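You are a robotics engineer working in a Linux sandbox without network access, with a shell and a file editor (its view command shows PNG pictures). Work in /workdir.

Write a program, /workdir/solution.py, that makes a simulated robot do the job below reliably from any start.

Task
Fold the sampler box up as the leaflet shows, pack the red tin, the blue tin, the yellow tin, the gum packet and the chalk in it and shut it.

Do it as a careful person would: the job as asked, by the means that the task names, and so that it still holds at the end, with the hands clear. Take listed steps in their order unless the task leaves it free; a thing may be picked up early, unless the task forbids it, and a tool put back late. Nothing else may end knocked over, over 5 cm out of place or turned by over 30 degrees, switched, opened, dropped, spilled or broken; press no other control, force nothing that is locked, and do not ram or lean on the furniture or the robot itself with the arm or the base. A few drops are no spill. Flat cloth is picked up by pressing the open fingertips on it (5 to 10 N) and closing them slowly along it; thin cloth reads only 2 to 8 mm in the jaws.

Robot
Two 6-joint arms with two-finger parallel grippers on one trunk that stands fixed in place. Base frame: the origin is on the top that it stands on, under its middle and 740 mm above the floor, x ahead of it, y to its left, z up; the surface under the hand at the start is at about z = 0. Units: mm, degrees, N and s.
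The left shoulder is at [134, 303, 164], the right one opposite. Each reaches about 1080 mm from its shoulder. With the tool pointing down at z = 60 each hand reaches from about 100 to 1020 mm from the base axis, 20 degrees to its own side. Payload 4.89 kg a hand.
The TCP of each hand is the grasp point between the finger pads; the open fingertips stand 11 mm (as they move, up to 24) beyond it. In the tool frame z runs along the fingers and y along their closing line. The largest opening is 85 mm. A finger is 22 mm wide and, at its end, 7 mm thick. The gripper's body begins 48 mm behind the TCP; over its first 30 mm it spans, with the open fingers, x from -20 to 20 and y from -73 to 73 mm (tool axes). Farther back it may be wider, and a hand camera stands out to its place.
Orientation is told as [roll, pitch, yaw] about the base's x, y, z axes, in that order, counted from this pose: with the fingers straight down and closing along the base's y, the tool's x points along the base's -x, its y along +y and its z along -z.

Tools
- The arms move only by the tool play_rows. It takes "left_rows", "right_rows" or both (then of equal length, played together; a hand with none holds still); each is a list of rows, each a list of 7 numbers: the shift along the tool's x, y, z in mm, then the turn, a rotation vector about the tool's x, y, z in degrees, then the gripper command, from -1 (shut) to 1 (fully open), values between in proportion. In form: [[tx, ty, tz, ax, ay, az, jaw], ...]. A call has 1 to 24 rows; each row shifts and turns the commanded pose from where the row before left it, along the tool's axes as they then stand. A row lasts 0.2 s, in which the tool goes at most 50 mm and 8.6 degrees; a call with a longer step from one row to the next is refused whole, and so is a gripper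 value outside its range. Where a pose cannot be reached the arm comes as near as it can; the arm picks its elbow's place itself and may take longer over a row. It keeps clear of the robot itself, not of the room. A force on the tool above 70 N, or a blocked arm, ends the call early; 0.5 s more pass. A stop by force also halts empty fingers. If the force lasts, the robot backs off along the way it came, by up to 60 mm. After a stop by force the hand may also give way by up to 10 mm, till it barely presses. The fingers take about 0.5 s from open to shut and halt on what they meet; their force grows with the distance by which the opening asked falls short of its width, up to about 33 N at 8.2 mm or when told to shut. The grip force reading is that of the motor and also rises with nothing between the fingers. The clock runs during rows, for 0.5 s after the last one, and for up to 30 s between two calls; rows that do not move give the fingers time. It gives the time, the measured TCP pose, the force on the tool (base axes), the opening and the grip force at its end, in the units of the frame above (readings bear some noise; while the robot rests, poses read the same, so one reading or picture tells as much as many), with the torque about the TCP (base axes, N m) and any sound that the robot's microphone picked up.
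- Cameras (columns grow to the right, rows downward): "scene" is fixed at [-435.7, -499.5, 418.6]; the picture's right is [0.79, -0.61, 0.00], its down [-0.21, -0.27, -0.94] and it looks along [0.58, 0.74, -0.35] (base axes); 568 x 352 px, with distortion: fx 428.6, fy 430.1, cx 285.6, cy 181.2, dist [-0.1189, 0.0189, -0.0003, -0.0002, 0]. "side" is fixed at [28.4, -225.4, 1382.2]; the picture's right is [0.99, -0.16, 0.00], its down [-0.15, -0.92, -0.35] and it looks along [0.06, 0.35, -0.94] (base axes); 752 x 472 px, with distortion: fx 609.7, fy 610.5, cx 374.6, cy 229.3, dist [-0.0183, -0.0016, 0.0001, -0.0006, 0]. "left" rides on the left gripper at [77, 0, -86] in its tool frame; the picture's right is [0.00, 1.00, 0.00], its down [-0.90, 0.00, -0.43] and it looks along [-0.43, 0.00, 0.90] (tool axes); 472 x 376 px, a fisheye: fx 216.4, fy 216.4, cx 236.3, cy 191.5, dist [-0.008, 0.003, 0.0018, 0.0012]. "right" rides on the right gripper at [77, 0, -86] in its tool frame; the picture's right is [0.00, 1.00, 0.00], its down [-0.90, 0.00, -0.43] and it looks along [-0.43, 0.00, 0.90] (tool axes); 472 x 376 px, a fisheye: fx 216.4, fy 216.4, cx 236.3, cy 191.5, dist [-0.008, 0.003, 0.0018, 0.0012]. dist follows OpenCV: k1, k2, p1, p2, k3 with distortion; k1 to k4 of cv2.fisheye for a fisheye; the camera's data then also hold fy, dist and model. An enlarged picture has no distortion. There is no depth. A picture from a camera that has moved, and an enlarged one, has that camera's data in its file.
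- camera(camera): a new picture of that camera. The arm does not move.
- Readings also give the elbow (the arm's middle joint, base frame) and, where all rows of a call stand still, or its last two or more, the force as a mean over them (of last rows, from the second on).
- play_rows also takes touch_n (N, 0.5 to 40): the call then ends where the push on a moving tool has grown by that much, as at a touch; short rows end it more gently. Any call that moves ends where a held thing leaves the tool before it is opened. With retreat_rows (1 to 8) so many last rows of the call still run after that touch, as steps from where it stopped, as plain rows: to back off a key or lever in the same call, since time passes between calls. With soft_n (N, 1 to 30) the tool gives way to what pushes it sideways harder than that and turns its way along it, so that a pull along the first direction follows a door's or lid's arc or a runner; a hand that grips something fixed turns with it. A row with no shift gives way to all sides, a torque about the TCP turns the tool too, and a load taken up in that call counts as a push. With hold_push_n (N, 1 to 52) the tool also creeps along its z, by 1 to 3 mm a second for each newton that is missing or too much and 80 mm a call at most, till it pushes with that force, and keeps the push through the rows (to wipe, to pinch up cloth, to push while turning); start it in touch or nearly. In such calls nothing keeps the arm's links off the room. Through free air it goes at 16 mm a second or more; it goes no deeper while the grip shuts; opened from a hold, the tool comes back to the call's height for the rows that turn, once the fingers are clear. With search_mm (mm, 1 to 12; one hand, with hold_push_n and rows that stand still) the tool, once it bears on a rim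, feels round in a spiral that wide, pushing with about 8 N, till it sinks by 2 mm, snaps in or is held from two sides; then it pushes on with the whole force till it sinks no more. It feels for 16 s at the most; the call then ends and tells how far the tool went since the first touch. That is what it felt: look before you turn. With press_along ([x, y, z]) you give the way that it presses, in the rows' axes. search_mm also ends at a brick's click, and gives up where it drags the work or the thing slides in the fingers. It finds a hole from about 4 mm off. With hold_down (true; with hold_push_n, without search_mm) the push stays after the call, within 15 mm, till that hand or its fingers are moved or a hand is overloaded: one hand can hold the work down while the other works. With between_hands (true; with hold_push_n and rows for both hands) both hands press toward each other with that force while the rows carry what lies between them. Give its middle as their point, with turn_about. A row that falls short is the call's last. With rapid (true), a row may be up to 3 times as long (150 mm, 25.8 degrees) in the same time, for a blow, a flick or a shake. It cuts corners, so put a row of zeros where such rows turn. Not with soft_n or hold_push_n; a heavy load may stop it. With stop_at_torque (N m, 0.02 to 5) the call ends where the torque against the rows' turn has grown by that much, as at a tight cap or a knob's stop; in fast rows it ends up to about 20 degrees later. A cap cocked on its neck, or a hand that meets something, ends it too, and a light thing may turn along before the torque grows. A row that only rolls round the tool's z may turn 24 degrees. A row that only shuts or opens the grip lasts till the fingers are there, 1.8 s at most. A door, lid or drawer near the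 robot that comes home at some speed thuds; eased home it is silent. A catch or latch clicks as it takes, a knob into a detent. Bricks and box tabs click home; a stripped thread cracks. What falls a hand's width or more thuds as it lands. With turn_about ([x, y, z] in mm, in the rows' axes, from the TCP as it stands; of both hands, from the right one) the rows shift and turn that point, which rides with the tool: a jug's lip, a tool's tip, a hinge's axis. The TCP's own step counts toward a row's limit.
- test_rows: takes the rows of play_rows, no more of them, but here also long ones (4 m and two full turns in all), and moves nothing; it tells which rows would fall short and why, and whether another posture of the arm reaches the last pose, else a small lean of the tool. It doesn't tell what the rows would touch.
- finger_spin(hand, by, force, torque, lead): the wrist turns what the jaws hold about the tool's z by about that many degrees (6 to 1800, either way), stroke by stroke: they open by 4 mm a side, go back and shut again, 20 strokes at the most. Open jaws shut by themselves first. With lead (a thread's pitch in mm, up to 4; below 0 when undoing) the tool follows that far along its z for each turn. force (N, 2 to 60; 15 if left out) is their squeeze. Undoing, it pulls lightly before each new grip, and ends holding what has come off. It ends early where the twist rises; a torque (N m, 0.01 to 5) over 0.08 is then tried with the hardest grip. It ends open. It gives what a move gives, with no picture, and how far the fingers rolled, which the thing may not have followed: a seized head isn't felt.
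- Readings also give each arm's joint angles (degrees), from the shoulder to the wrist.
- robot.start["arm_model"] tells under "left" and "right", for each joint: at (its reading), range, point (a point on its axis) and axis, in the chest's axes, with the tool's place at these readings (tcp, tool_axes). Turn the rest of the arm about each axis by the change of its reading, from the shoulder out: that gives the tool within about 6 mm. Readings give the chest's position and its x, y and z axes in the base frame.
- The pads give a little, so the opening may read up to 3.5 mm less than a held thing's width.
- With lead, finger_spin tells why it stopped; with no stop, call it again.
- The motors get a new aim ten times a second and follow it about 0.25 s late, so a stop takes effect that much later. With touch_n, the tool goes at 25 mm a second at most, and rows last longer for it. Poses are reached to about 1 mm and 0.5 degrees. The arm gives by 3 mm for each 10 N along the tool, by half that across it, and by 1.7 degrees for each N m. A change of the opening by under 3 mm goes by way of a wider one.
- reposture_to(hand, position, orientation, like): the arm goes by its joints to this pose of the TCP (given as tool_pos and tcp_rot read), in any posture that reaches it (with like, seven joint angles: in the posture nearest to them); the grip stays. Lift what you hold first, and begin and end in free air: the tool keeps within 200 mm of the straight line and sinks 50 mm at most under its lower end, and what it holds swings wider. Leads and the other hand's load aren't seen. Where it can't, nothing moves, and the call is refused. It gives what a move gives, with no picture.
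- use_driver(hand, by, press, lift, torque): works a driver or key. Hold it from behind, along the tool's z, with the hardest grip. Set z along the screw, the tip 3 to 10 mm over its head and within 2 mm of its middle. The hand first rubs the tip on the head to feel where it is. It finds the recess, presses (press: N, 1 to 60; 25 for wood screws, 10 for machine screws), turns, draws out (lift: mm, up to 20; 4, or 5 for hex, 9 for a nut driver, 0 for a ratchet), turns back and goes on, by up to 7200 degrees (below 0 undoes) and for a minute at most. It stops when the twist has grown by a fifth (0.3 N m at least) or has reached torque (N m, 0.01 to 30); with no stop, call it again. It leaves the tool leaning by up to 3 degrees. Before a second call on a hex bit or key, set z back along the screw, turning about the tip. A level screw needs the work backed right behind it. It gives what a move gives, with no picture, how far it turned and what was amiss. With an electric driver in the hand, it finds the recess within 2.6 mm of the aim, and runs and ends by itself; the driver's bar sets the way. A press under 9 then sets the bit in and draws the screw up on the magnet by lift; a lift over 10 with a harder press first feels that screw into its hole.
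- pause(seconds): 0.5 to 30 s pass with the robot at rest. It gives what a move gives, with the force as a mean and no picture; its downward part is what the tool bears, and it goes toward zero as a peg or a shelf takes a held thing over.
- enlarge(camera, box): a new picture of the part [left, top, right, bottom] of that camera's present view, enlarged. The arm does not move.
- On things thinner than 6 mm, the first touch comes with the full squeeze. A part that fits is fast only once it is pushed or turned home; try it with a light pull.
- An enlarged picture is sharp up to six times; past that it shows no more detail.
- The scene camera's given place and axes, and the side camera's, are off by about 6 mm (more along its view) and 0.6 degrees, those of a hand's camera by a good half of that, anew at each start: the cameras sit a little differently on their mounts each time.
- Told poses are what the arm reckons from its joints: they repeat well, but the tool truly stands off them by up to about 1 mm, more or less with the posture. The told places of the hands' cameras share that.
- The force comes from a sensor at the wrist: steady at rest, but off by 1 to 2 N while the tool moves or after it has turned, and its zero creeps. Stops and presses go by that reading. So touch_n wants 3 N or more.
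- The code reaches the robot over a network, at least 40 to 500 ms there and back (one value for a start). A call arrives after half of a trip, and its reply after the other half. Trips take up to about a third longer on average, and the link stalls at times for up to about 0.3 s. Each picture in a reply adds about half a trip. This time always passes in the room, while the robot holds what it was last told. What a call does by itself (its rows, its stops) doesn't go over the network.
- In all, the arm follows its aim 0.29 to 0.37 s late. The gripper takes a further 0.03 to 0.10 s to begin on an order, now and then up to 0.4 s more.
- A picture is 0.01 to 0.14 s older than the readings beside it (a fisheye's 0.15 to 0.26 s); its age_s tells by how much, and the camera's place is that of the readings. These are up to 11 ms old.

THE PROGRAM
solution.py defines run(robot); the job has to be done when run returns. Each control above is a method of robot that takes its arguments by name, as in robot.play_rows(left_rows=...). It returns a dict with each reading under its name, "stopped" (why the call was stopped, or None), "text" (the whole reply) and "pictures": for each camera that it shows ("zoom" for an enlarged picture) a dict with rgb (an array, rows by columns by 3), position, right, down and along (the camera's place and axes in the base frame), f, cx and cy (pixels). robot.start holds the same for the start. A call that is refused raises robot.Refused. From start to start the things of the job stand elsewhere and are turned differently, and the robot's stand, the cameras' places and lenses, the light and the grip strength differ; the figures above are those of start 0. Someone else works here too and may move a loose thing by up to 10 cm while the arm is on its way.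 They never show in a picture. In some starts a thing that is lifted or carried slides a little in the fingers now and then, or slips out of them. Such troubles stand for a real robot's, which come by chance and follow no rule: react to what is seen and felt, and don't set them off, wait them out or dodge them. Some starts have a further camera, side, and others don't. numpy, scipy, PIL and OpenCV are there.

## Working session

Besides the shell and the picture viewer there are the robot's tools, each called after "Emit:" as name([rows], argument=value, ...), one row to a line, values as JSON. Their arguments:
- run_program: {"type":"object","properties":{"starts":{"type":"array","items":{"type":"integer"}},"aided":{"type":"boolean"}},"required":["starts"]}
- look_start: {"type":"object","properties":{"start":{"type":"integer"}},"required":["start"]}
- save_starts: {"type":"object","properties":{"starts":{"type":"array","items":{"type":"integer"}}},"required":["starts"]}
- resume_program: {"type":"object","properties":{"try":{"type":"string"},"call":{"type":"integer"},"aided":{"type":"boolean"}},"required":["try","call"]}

Start 0 reads:
clock: 0.0
left_tool_pos: [461.3, 515.2, 331.5]
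left_tcp_rot: [0.0, 0.1, 0.0]
left_ft_force: [0.0, 0.0, 0.0]
left_ft_torque: [0.0, 0.0, 0.0]
left_finger_gap: 85.2
left_finger_force: 0.0
left_joint angles: [-32.3, -13.8, 0.0, 104.3, 90.4, 90.0, -32.3]
left_elbow: [-22.0, 359.9, 576.9]
right_tool_pos: [384.3, 57.5, 282.6]
right_tcp_rot: [0.0, 0.0, 0.0]
right_ft_force: [0.0, 0.0, 0.0]
right_ft_torque: [0.0, 0.0, 0.0]
right_finger_gap: 85.2
right_finger_force: 0.1
right_joint angles: [42.4, 10.0, 0.0, 88.5, 98.5, 90.0, 42.4]
right_elbow: [110.0, -364.8, 582.9]
chest position: [0.0, -0.1, 164.0]
chest axes: [[1.0, 0.0, 0.0], [0.0, 1.0, 0.0], [0.0, 0.0, 1.0]]
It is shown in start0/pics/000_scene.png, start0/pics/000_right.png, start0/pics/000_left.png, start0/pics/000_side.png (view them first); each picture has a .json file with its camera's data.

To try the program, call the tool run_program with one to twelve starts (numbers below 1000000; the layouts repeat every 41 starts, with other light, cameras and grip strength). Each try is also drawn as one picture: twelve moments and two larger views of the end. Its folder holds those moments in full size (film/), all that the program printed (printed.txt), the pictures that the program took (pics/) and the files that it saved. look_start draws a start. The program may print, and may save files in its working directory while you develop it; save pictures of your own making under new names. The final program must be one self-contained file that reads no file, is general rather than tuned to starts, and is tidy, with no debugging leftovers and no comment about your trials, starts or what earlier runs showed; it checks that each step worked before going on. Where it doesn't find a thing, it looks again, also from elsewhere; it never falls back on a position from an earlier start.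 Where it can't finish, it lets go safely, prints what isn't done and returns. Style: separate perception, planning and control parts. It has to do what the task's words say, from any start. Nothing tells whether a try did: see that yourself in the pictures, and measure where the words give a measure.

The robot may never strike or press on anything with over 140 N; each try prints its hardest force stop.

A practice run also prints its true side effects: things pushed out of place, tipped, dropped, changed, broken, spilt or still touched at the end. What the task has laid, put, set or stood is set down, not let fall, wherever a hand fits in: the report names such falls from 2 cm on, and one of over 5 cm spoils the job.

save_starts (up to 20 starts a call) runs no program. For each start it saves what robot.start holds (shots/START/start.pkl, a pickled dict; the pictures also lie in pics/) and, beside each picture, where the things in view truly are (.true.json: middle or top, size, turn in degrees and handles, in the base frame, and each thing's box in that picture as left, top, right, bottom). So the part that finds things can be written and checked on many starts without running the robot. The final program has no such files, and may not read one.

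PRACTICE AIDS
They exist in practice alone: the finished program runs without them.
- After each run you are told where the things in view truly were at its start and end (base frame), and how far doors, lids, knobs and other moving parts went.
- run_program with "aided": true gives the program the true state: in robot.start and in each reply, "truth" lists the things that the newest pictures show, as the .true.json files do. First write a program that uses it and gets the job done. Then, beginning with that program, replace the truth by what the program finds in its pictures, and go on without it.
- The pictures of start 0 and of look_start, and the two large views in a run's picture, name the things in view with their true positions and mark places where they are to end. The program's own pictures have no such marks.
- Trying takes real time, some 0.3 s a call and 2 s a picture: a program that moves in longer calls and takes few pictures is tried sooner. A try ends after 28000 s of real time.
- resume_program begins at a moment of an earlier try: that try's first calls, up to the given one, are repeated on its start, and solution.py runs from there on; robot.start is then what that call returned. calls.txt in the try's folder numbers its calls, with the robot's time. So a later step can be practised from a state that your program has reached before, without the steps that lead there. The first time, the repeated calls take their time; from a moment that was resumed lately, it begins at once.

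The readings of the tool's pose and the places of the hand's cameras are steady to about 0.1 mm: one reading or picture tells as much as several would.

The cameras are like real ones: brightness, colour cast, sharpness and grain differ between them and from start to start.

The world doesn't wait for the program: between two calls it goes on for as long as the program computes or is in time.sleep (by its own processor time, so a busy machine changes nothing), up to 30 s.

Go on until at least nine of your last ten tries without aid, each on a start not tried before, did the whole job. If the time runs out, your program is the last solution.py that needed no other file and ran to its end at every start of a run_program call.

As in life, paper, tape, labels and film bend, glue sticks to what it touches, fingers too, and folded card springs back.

```bash
cd /workdir; ls -laR . | head -50; cat start0/pics/*.json; nproc; free -g; python3 -c "import cv2, scipy, numpy; print(cv2.__version__, scipy.__version__, numpy.__version__)"; pip list 2>/dev/null
```

```text
.:
total 16
drwxr-xr-x  4 agent agent 4096 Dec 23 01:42 .
drwxr-xr-x 22 root  root  4096 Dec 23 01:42 ..
drwxr-xr-x  2 agent agent 4096 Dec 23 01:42 pics
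drwxr-xr-x  3 agent agent 4096 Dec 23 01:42 start0

./pics:
total 8
drwxr-xr-x 2 agent agent 4096 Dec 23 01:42 .
drwxr-xr-x 4 agent agent 4096 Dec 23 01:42 ..

./start0:
total 12
drwxr-xr-x 3 agent agent 4096 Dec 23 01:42 .
drwxr-xr-x 4 agent agent 4096 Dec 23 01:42 ..
drwxr-xr-x 2 agent agent 4096 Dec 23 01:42 pics

./start0/pics:
total 1272
drwxr-xr-x 2 agent agent   4096 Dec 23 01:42 .
drwxr-xr-x 3 agent agent   4096 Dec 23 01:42 ..
-rw-r--r-- 1 agent agent    268 Jan  1  1970 000_left.json
-rw-r--r-- 1 agent agent 234379 Jan  1  1970 000_left.png
-rw-r--r-- 1 agent agent    266 Jan  1  1970 000_right.json
-rw-r--r-- 1 agent agent 280248 Jan  1  1970 000_right.png
-rw-r--r-- 1 agent agent    275 Jan  1  1970 000_scene.json
-rw-r--r-- 1 agent agent 273538 Jan  1  1970 000_scene.png
-rw-r--r-- 1 agent agent    275 Jan  1  1970 000_side.json
-rw-r--r-- 1 agent agent 482393 Jan  1  1970 000_side.png
{"position": [384.1, 515.2, 417.5], "right": [0.0004, 1.0, -0.0003], "down": [0.9036, -0.0002, 0.4284], "along": [0.4284, -0.0004, -0.9036], "f": 216.4, "cx": 236.3, "cy": 191.5, "fy": 216.4, "dist": [-0.008, 0.003, 0.0018, 0.0012], "model": "fisheye", "age_s": 0.215}{"position": [308.3, 58.3, 369.0], "right": [0.0002, 1.0, -0.0008], "down": [0.9028, 0.0002, 0.4302], "along": [0.4302, -0.0008, -0.9028], "f": 216.4, "cx": 236.3, "cy": 191.5, "fy": 216.4, "dist": [-0.008, 0.003, 0.0018, 0.0012], "model": "fisheye", "age_s": 0.195}{"position": [-435.7, -499.5, 418.6], "right": [0.7894, -0.6139, 0.0], "down": [-0.213, -0.2739, -0.9379], "along": [0.5758, 0.7403, -0.347], "f": 428.6, "cx": 285.6, "cy": 181.2, "fy": 430.1, "dist": [-0.1189, 0.0189, -0.0003, -0.0002, 0], "model": "radial", "age_s": 0.041}{"position": [28.4, -225.4, 1382.2], "right": [0.9864, -0.1646, 0.0], "down": [-0.154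, -0.9227, -0.3535], "along": [0.0582, 0.3487, -0.9354], "f": 609.7, "cx": 374.6, "cy": 229.3, "fy": 610.5, "dist": [-0.0183, -0.0016, 0.0001, -0.0006, 0], "model": "radial", "age_s": 0.024}2
               total        used        free      shared  buff/cache   available
Mem:               3           0           3           0           0           3
Swap:              0           0           0
4.12.0 1.16.1 2.3.5
```

View /workdir/start0/pics/000_scene.png

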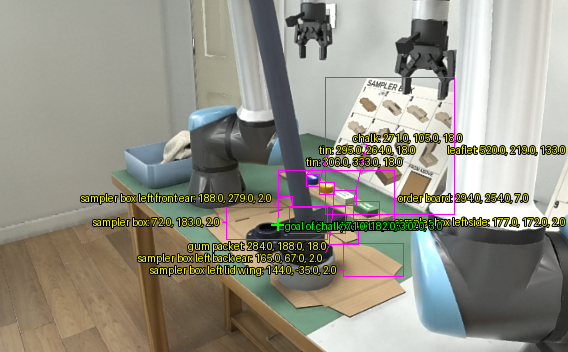

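View /workdir/start0/pics/000_right.png

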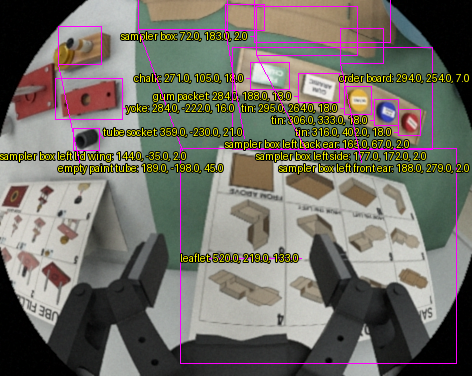

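View /workdir/start0/pics/000_left.png

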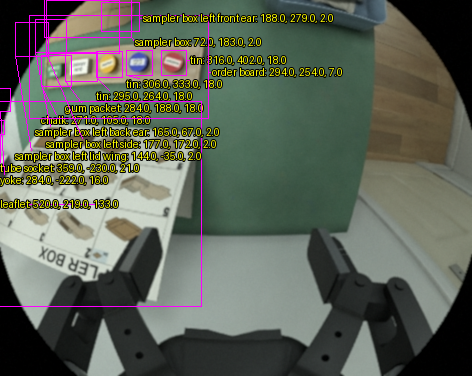

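View /workdir/start0/pics/000_side.png

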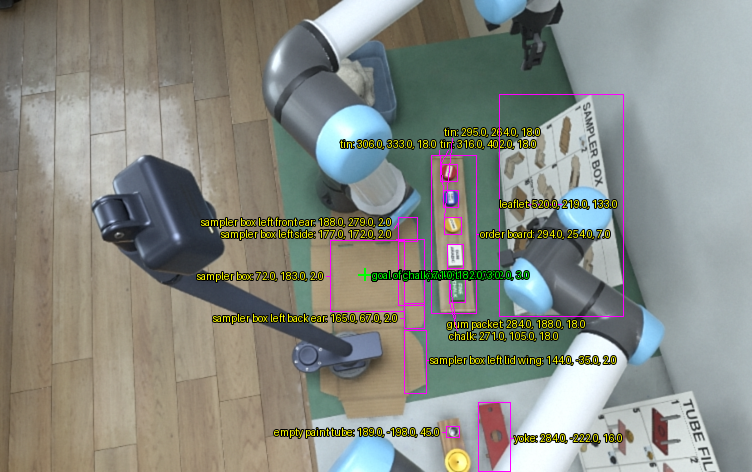

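Emit:
save_starts(starts=[0,1,2,3,4,5,6,7,8,9,10,11,12,13,14,15,16,17,18,19])

```text
shots/0: start.pkl, pics/000_scene.true.json, pics/000_right.true.json, pics/000_left.true.json, pics/000_side.true.json
shots/1: start.pkl, pics/000_scene.true.json, pics/000_right.true.json, pics/000_left.true.json, pics/000_side.true.json
shots/2: start.pkl, pics/000_scene.true.json, pics/000_right.true.json, pics/000_left.true.json, pics/000_side.true.json
shots/3: start.pkl, pics/000_scene.true.json, pics/000_right.true.json, pics/000_left.true.json, pics/000_side.true.json
shots/4: start.pkl, pics/000_scene.true.json, pics/000_right.true.json, pics/000_left.true.json, pics/000_side.true.json
shots/5: start.pkl, pics/000_scene.true.json, pics/000_right.true.json, pics/000_left.true.json, pics/000_side.true.json
shots/6: start.pkl, pics/000_scene.true.json, pics/000_right.true.json, pics/000_left.true.json, pics/000_side.true.json
shots/7: start.pkl, pics/000_scene.true.json, pics/000_right.true.json, pics/000_left.true.json, pics/000_side.true.json
shots/8: start.pkl, pics/000_scene.true.json, pics/000_right.true.json, pics/000_left.true.json, pics/000_side.true.json
shots/9: start.pkl, pics/000_scene.true.json, pics/000_right.true.json, pics/000_left.true.json, pics/000_side.true.json
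shots/10: start.pkl, pics/000_scene.true.json, pics/000_right.true.json, pics/000_left.true.json, pics/000_side.true.json
shots/11: start.pkl, pics/000_scene.true.json, pics/000_right.true.json, pics/000_left.true.json, pics/000_side.true.json
shots/12: start.pkl, pics/000_scene.true.json, pics/000_right.true.json, pics/000_left.true.json, pics/000_side.true.json
shots/13: start.pkl, pics/000_scene.true.json, pics/000_right.true.json, pics/000_left.true.json, pics/000_side.true.json
shots/14: start.pkl, pics/000_scene.true.json, pics/000_right.true.json, pics/000_left.true.json, pics/000_side.true.json
shots/15: start.pkl, pics/000_scene.true.json, pics/000_right.true.json, pics/000_left.true.json, pics/000_side.true.json
shots/16: start.pkl, pics/000_scene.true.json, pics/000_right.true.json, pics/000_left.true.json, pics/000_side.true.json
shots/17: start.pkl, pics/000_scene.true.json, pics/000_right.true.json, pics/000_left.true.json, pics/000_side.true.json
shots/18: start.pkl, pics/000_scene.true.json, pics/000_right.true.json, pics/000_left.true.json, pics/000_side.true.json
shots/19: start.pkl, pics/000_scene.true.json, pics/000_right.true.json, pics/000_left.true.json, pics/000_side.true.json
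```

```bash
cd /workdir; ls shots/0/pics; for c in side right; do cat shots/0/pics/000_$c.true.json; echo; done; python3 -c "
import pickle
d=pickle.load(open('shots/0/start.pkl','rb'))
for k,v in d.items():
    if k!='pictures': print(k,':',v)
for k,v in d['pictures'].items(): print(k,{a:b for a,b in v.items() if a!='rgb'})
"
```

```text
000_left.json
000_left.png
000_left.true.json
000_right.json
000_right.png
000_right.true.json
000_scene.json
000_scene.png
000_scene.true.json
000_side.json
000_side.png
000_side.true.json
{"time_s": 0.0, "things": [{"name": "sampler box", "centre": [72.0, 183.0, 2.0], "size": [163.0, 163.0, 3.0], "yaw": 174.0, "tilt": 0, "foot_top_z": [0.0, 3.0], "box": [330, 240, 404, 311]}, {"name": "tin", "centre": [316.0, 402.0, 18.0], "size": [39.0, 39.0, 18.0], "yaw": -114.0, "tilt": 0, "foot_top_z": [9.0, 27.0], "box": [440, 164, 457, 181]}, {"name": "sampler box inside", "top": [71.0, 182.0, 3.0], "size": [136.0, 126.0], "yaw": 174.0}, {"name": "tin", "centre": [306.0, 333.0, 18.0], "size": [39.0, 39.0, 18.0], "yaw": -99.0, "tilt": 0, "foot_top_z": [9.0, 27.0], "box": [443, 190, 458, 207]}, {"name": "tin", "centre": [295.0, 264.0, 18.0], "size": [39.0, 39.0, 18.0], "yaw": -84.0, "tilt": 0, "foot_top_z": [9.0, 27.0], "box": [444, 217, 461, 234]}, {"name": "gum packet", "centre": [284.0, 188.0, 18.0], "size": [52.0, 32.0, 18.0], "yaw": -99.0, "tilt": 0, "foot_top_z": [9.0, 27.0], "box": [447, 244, 463, 268]}, {"name": "chalk", "centre": [271.0, 105.0, 18.0], "size": [52.0, 32.0, 18.0], "yaw": -99.0, "tilt": 0, "foot_top_z": [9.0, 27.0], "box": [449, 278, 465, 302]}, {"name": "leaflet", "centre": [520.0, 219.0, 133.0], "size": [420.0, 193.0, 265.0], "yaw": -99.0, "tilt": 0, "foot_top_z": [0.0, 265.0], "box": [499, 94, 623, 316]}, {"name": "order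 board", "centre": [294.0, 254.0, 7.0], "size": [400.0, 80.0, 14.0], "yaw": -99.0, "tilt": 0, "foot_top_z": [0.0, 14.0], "box": [431, 155, 476, 313]}, {"name": "sampler box left back ear", "centre": [165.0, 67.0, 2.0], "handles": [[153.0, 48.0, 2.0]], "moves": "turns", "axis": [-0.99, 0.11, 0.0], "pivot": [169.0, 94.0, 2.0], "now": 0.0, "shut_open": [90.0, 0.0], "box": [404, 303, 424, 328]}, {"name": "sampler box left side", "centre": [177.0, 172.0, 2.0], "moves": "turns", "axis": [-0.11, -0.99, 0.0], "pivot": [153.0, 174.0, 2.0], "now": 0.0, "shut_open": [90.0, 0.0], "box": [398, 239, 424, 305]}, {"name": "sampler box left lid wing", "centre": [144.0, -35.0, 2.0], "handles": [[156.0, -48.0, 2.0]], "moves": "turns", "axis": [-0.11, -0.99, 0.0], "pivot": [126.0, -30.0, 2.0], "now": 0.0, "shut_open": [90.0, 0.0], "box": [404, 330, 426, 393]}, {"name": "tube socket", "centre": [359.0, -230.0, 21.0], "size": [32.0, 32.0, 42.0], "yaw": -90.0, "tilt": 0, "foot_top_z": [0.0, 42.0]}, {"name": "yoke", "centre": [284.0, -222.0, 16.0], "size": [136.0, 48.0, 8.0], "yaw": -90.0, "tilt": 0, "foot_top_z": [12.0, 20.0], "box": [478, 402, 510, 471]}, {"name": "empty paint tube", "centre": [189.0, -198.0, 45.0], "size": [20.0, 20.0, 82.0], "yaw": -90.0, "tilt": 0, "foot_top_z": [4.0, 86.0], "box": [446, 426, 459, 437]}, {"name": "sampler box left front ear", "centre": [188.0, 279.0, 2.0], "handles": [[181.0, 302.0, 2.0]], "moves": "turns", "axis": [0.99, -0.11, 0.0], "pivot": [186.0, 250.0, 2.0], "now": -0.0, "shut_open": [90.0, 0.0], "box": [398, 217, 417, 241]}]}
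{"time_s": 0.0, "things": [{"name": "sampler box", "centre": [72.0, 183.0, 2.0], "size": [163.0, 163.0, 3.0], "yaw": 174.0, "tilt": 0, "foot_top_z": [0.0, 3.0], "box": [254, -54, 390, 42]}, {"name": "tin", "centre": [316.0, 402.0, 18.0], "size": [39.0, 39.0, 18.0], "yaw": -114.0, "tilt": 0, "foot_top_z": [9.0, 27.0], "box": [398, 109, 420, 135]}, {"name": "sampler box inside", "top": [71.0, 182.0, 3.0], "size": [136.0, 126.0], "yaw": 174.0}, {"name": "tin", "centre": [306.0, 333.0, 18.0], "size": [39.0, 39.0, 18.0], "yaw": -99.0, "tilt": 0, "foot_top_z": [9.0, 27.0], "box": [374, 99, 398, 125]}, {"name": "tin", "centre": [295.0, 264.0, 18.0], "size": [39.0, 39.0, 18.0], "yaw": -84.0, "tilt": 0, "foot_top_z": [9.0, 27.0], "box": [344, 86, 371, 114]}, {"name": "gum packet", "centre": [284.0, 188.0, 18.0], "size": [52.0, 32.0, 18.0], "yaw": -99.0, "tilt": 0, "foot_top_z": [9.0, 27.0], "box": [298, 73, 339, 102]}, {"name": "chalk", "centre": [271.0, 105.0, 18.0], "size": [52.0, 32.0, 18.0], "yaw": -99.0, "tilt": 0, "foot_top_z": [9.0, 27.0], "box": [250, 62, 289, 89]}, {"name": "leaflet", "centre": [520.0, 219.0, 133.0], "size": [420.0, 193.0, 265.0], "yaw": -99.0, "tilt": 0, "foot_top_z": [0.0, 265.0], "box": [180, 148, 456, 363]}, {"name": "order board", "centre": [294.0, 254.0, 7.0], "size": [400.0, 80.0, 14.0], "yaw": -99.0, "tilt": 0, "foot_top_z": [0.0, 14.0], "box": [232, 47, 432, 149]}, {"name": "sampler box left back ear", "centre": [165.0, 67.0, 2.0], "handles": [[153.0, 48.0, 2.0]], "moves": "turns", "axis": [-0.99, 0.11, 0.0], "pivot": [169.0, 94.0, 2.0], "now": 0.0, "shut_open": [90.0, 0.0], "box": [225, 4, 264, 30]}, {"name": "sampler box left side", "centre": [177.0, 172.0, 2.0], "moves": "turns", "axis": [-0.11, -0.99, 0.0], "pivot": [153.0, 174.0, 2.0], "now":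 0.0, "shut_open": [90.0, 0.0], "box": [256, 6, 357, 55]}, {"name": "sampler box left lid wing", "centre": [144.0, -35.0, 2.0], "handles": [[156.0, -48.0, 2.0]], "moves": "turns", "axis": [-0.11, -0.99, 0.0], "pivot": [126.0, -30.0, 2.0], "now": 0.0, "shut_open": [90.0, 0.0], "box": [138, -7, 227, 29]}, {"name": "tube socket", "centre": [359.0, -230.0, 21.0], "size": [32.0, 32.0, 42.0], "yaw": -90.0, "tilt": 0, "foot_top_z": [0.0, 42.0], "box": [73, 128, 99, 150]}, {"name": "yoke", "centre": [284.0, -222.0, 16.0], "size": [136.0, 48.0, 8.0], "yaw": -90.0, "tilt": 0, "foot_top_z": [12.0, 20.0], "box": [55, 78, 122, 119]}, {"name": "empty paint tube", "centre": [189.0, -198.0, 45.0], "size": [20.0, 20.0, 82.0], "yaw": -90.0, "tilt": 0, "foot_top_z": [4.0, 86.0], "box": [58, 26, 101, 64]}, {"name": "sampler box left front ear", "centre": [188.0, 279.0, 2.0], "handles": [[181.0, 302.0, 2.0]], "moves": "turns", "axis": [0.99, -0.11, 0.0], "pivot": [186.0, 250.0, 2.0], "now": -0.0, "shut_open": [90.0, 0.0], "box": [340, 28, 383, 63]}]}
stopped : None
text : clock: 0.0
left_tool_pos: [461.3, 515.2, 331.5]
left_tcp_rot: [0.0, 0.1, 0.0]
left_ft_force: [0.0, 0.0, 0.0]
left_ft_torque: [0.0, 0.0, 0.0]
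left_finger_gap: 85.2
left_finger_force: 0.0
left_joint angles: [-32.3, -13.8, 0.0, 104.3, 90.4, 90.0, -32.3]
left_elbow: [-22.0, 359.9, 576.9]
right_tool_pos: [384.3, 57.5, 282.6]
right_tcp_rot: [0.0, 0.0, 0.0]
right_ft_force: [0.0, 0.0, 0.0]
right_ft_torque: [0.0, 0.0, 0.0]
right_finger_gap: 85.2
right_finger_force: 0.1
right_joint angles: [42.4, 10.0, 0.0, 88.5, 98.5, 90.0, 42.4]
right_elbow: [110.0, -364.8, 582.9]
chest position: [0.0, -0.1, 164.0]
chest axes: [[1.0, 0.0, 0.0], [0.0, 1.0, 0.0], [0.0, 0.0, 1.0]]
clock : 0.0
left_tool_pos : [461.3, 515.2, 331.5]
left_tcp_rot : [0.0, 0.1, 0.0]
left_ft_force : [0.0, 0.0, 0.0]
left_ft_torque : [0.0, 0.0, 0.0]
left_finger_gap : 85.2
left_finger_force : 0.0
left_joint angles : [-32.3, -13.8, 0.0, 104.3, 90.4, 90.0, -32.3]
left_elbow : [-22.0, 359.9, 576.9]
right_tool_pos : [384.3, 57.5, 282.6]
right_tcp_rot : [0.0, 0.0, 0.0]
right_ft_force : [0.0, 0.0, 0.0]
right_ft_torque : [0.0, 0.0, 0.0]
right_finger_gap : 85.2
right_finger_force : 0.1
right_joint angles : [42.4, 10.0, 0.0, 88.5, 98.5, 90.0, 42.4]
right_elbow : [110.0, -364.8, 582.9]
chest position : [0.0, -0.1, 164.0]
chest axes : [[1.0, 0.0, 0.0], [0.0, 1.0, 0.0], [0.0, 0.0, 1.0]]
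arm_model : {'left': {'at': [-32.28, -13.85, 0.0, 104.27, 90.37, 90.04, -32.31], 'range': [[-170.0, 170.0], [-95.0, 112.0], [0.0, 0.0], [2.0, 164.0], [-66.0, 273.0], [-170.0, 170.0], [-175.0, 175.0]], 'point': [[60.0, 420.0, 0.0], [133.7, 303.3, 0.0], [133.7, 303.3, 0.0], [-22.3, 359.8, 412.7], [309.1, 569.1, 409.8], [377.0, 461.8, 409.8], [461.4, 515.2, 309.7]], 'axis': [[0.0, 0.0, -1.0], [-0.5341, 0.8454, 0.0], [0.0, 0.0, 0.0], [-0.5341, 0.8454, 0.0], [0.5341, -0.8454, 0.0], [0.8454, 0.5341, -0.0009], [0.0012, -0.0001, 1.0]], 'slides': [False, False, False, False, False, False, False], 'tcp': [461.2, 515.2, 167.7], 'tool_axes': [[-1.0, 0.0004, 0.0012], [0.0004, 1.0, 0.0001], [-0.0012, 0.0001, -1.0]]}, 'right': {'at': [42.4, 10.03, 0.0, 88.46, 98.48, 90.03, 42.42], 'range': [[-170.0, 170.0], [-95.0, 112.0], [0.0, 0.0], [2.0, 164.0], [-66.0, 273.0], [-170.0, 170.0], [-175.0, 175.0]], 'point': [[60.0, -420.0, 0.0], [-33.1, -318.1, 0.0], [-33.1, -318.1, 0.0], [109.9, -364.9, 418.5], [396.2, -103.5, 360.7], [310.6, -9.7, 360.7], [384.4, 57.7, 260.7]], 'axis': [[0.0, 0.0, 1.0], [-0.6743, 0.7384, 0.0], [0.0, 0.0, 0.0], [-0.6743, 0.7384, 0.0], [0.6743, -0.7384, 0.0], [-0.7384, -0.6743, 0.0001], [0.0003, -0.0004, -1.0]], 'slides': [False, False, False, False, False, False, False], 'tcp': [384.5, 57.6, 118.7], 'tool_axes': [[-1.0, 0.0003, -0.0003], [0.0003, 1.0, -0.0004], [0.0003, -0.0004, -1.0]]}}
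scene {'position': array([-435.7, -499.5,  418.6]), 'right': array([ 0.7894, -0.6139,  0.    ]), 'down': array([-0.213 , -0.2739, -0.9379]), 'along': array([ 0.5758,  0.7403, -0.347 ]), 'f': 428.6, 'cx': 285.6, 'cy': 181.2, 'fy': 430.1, 'dist': array([-0.1189,  0.0189, -0.0003, -0.0002,  0.    ]), 'model': 'radial', 'age_s': 0.041}
right {'position': array([308.3,  58.3, 369. ]), 'right': array([ 2.e-04,  1.e+00, -8.e-04]), 'down': array([9.028e-01, 2.000e-04, 4.302e-01]), 'along': array([ 4.302e-01, -8.000e-04, -9.028e-01]), 'f': 216.4, 'cx': 236.3, 'cy': 191.5, 'fy': 216.4, 'dist': array([-0.008 ,  0.003 ,  0.0018,  0.0012]), 'model': 'fisheye', 'age_s': 0.195}
left {'position': array([384.1, 515.2, 417.5]), 'right': array([ 4.e-04,  1.e+00, -3.e-04]), 'down': array([ 9.036e-01, -2.000e-04,  4.284e-01]), 'along': array([ 4.284e-01, -4.000e-04, -9.036e-01]), 'f': 216.4, 'cx': 236.3, 'cy': 191.5, 'fy': 216.4, 'dist': array([-0.008 ,  0.003 ,  0.0018,  0.0012]), 'model': 'fisheye', 'age_s': 0.215}
side {'position': array([  28.4, -225.4, 1382.2]), 'right': array([ 0.9864, -0.1646,  0.    ]), 'down': array([-0.154 , -0.9227, -0.3535]), 'along': array([ 0.0582,  0.3487, -0.9354]), 'f': 609.7, 'cx': 374.6, 'cy': 229.3, 'fy': 610.5, 'dist': array([-0.0183, -0.0016,  0.0001, -0.0006,  0.    ]), 'model': 'radial', 'age_s': 0.024}
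```

Emit:
save_starts(starts=[20,21,22,23,24,25,26,27,28,29,30,31,32,33,34,35,36,37,38,39])

```text
shots/20: start.pkl, pics/000_scene.true.json, pics/000_right.true.json, pics/000_left.true.json, pics/000_side.true.json
shots/21: start.pkl, pics/000_scene.true.json, pics/000_right.true.json, pics/000_left.true.json, pics/000_side.true.json
shots/22: start.pkl, pics/000_scene.true.json, pics/000_right.true.json, pics/000_left.true.json, pics/000_side.true.json
shots/23: start.pkl, pics/000_scene.true.json, pics/000_right.true.json, pics/000_left.true.json, pics/000_side.true.json
shots/24: start.pkl, pics/000_scene.true.json, pics/000_right.true.json, pics/000_left.true.json, pics/000_side.true.json
shots/25: start.pkl, pics/000_scene.true.json, pics/000_right.true.json, pics/000_left.true.json, pics/000_side.true.json
shots/26: start.pkl, pics/000_scene.true.json, pics/000_right.true.json, pics/000_left.true.json, pics/000_side.true.json
shots/27: start.pkl, pics/000_scene.true.json, pics/000_right.true.json, pics/000_left.true.json, pics/000_side.true.json
shots/28: start.pkl, pics/000_scene.true.json, pics/000_right.true.json, pics/000_left.true.json, pics/000_side.true.json
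shots/29: start.pkl, pics/000_scene.true.json, pics/000_right.true.json, pics/000_left.true.json, pics/000_side.true.json
shots/30: start.pkl, pics/000_scene.true.json, pics/000_right.true.json, pics/000_left.true.json, pics/000_side.true.json
shots/31: start.pkl, pics/000_scene.true.json, pics/000_right.true.json, pics/000_left.true.json, pics/000_side.true.json
shots/32: start.pkl, pics/000_scene.true.json, pics/000_right.true.json, pics/000_left.true.json, pics/000_side.true.json
shots/33: start.pkl, pics/000_scene.true.json, pics/000_right.true.json, pics/000_left.true.json, pics/000_side.true.json
shots/34: start.pkl, pics/000_scene.true.json, pics/000_right.true.json, pics/000_left.true.json, pics/000_side.true.json
shots/35: start.pkl, pics/000_scene.true.json, pics/000_right.true.json, pics/000_left.true.json, pics/000_side.true.json
shots/36: start.pkl, pics/000_scene.true.json, pics/000_right.true.json, pics/000_left.true.json, pics/000_side.true.json
shots/37: start.pkl, pics/000_scene.true.json, pics/000_right.true.json, pics/000_left.true.json, pics/000_side.true.json
shots/38: start.pkl, pics/000_scene.true.json, pics/000_right.true.json, pics/000_left.true.json, pics/000_side.true.json
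shots/39: start.pkl, pics/000_scene.true.json, pics/000_right.true.json, pics/000_left.true.json, pics/000_side.true.json
```

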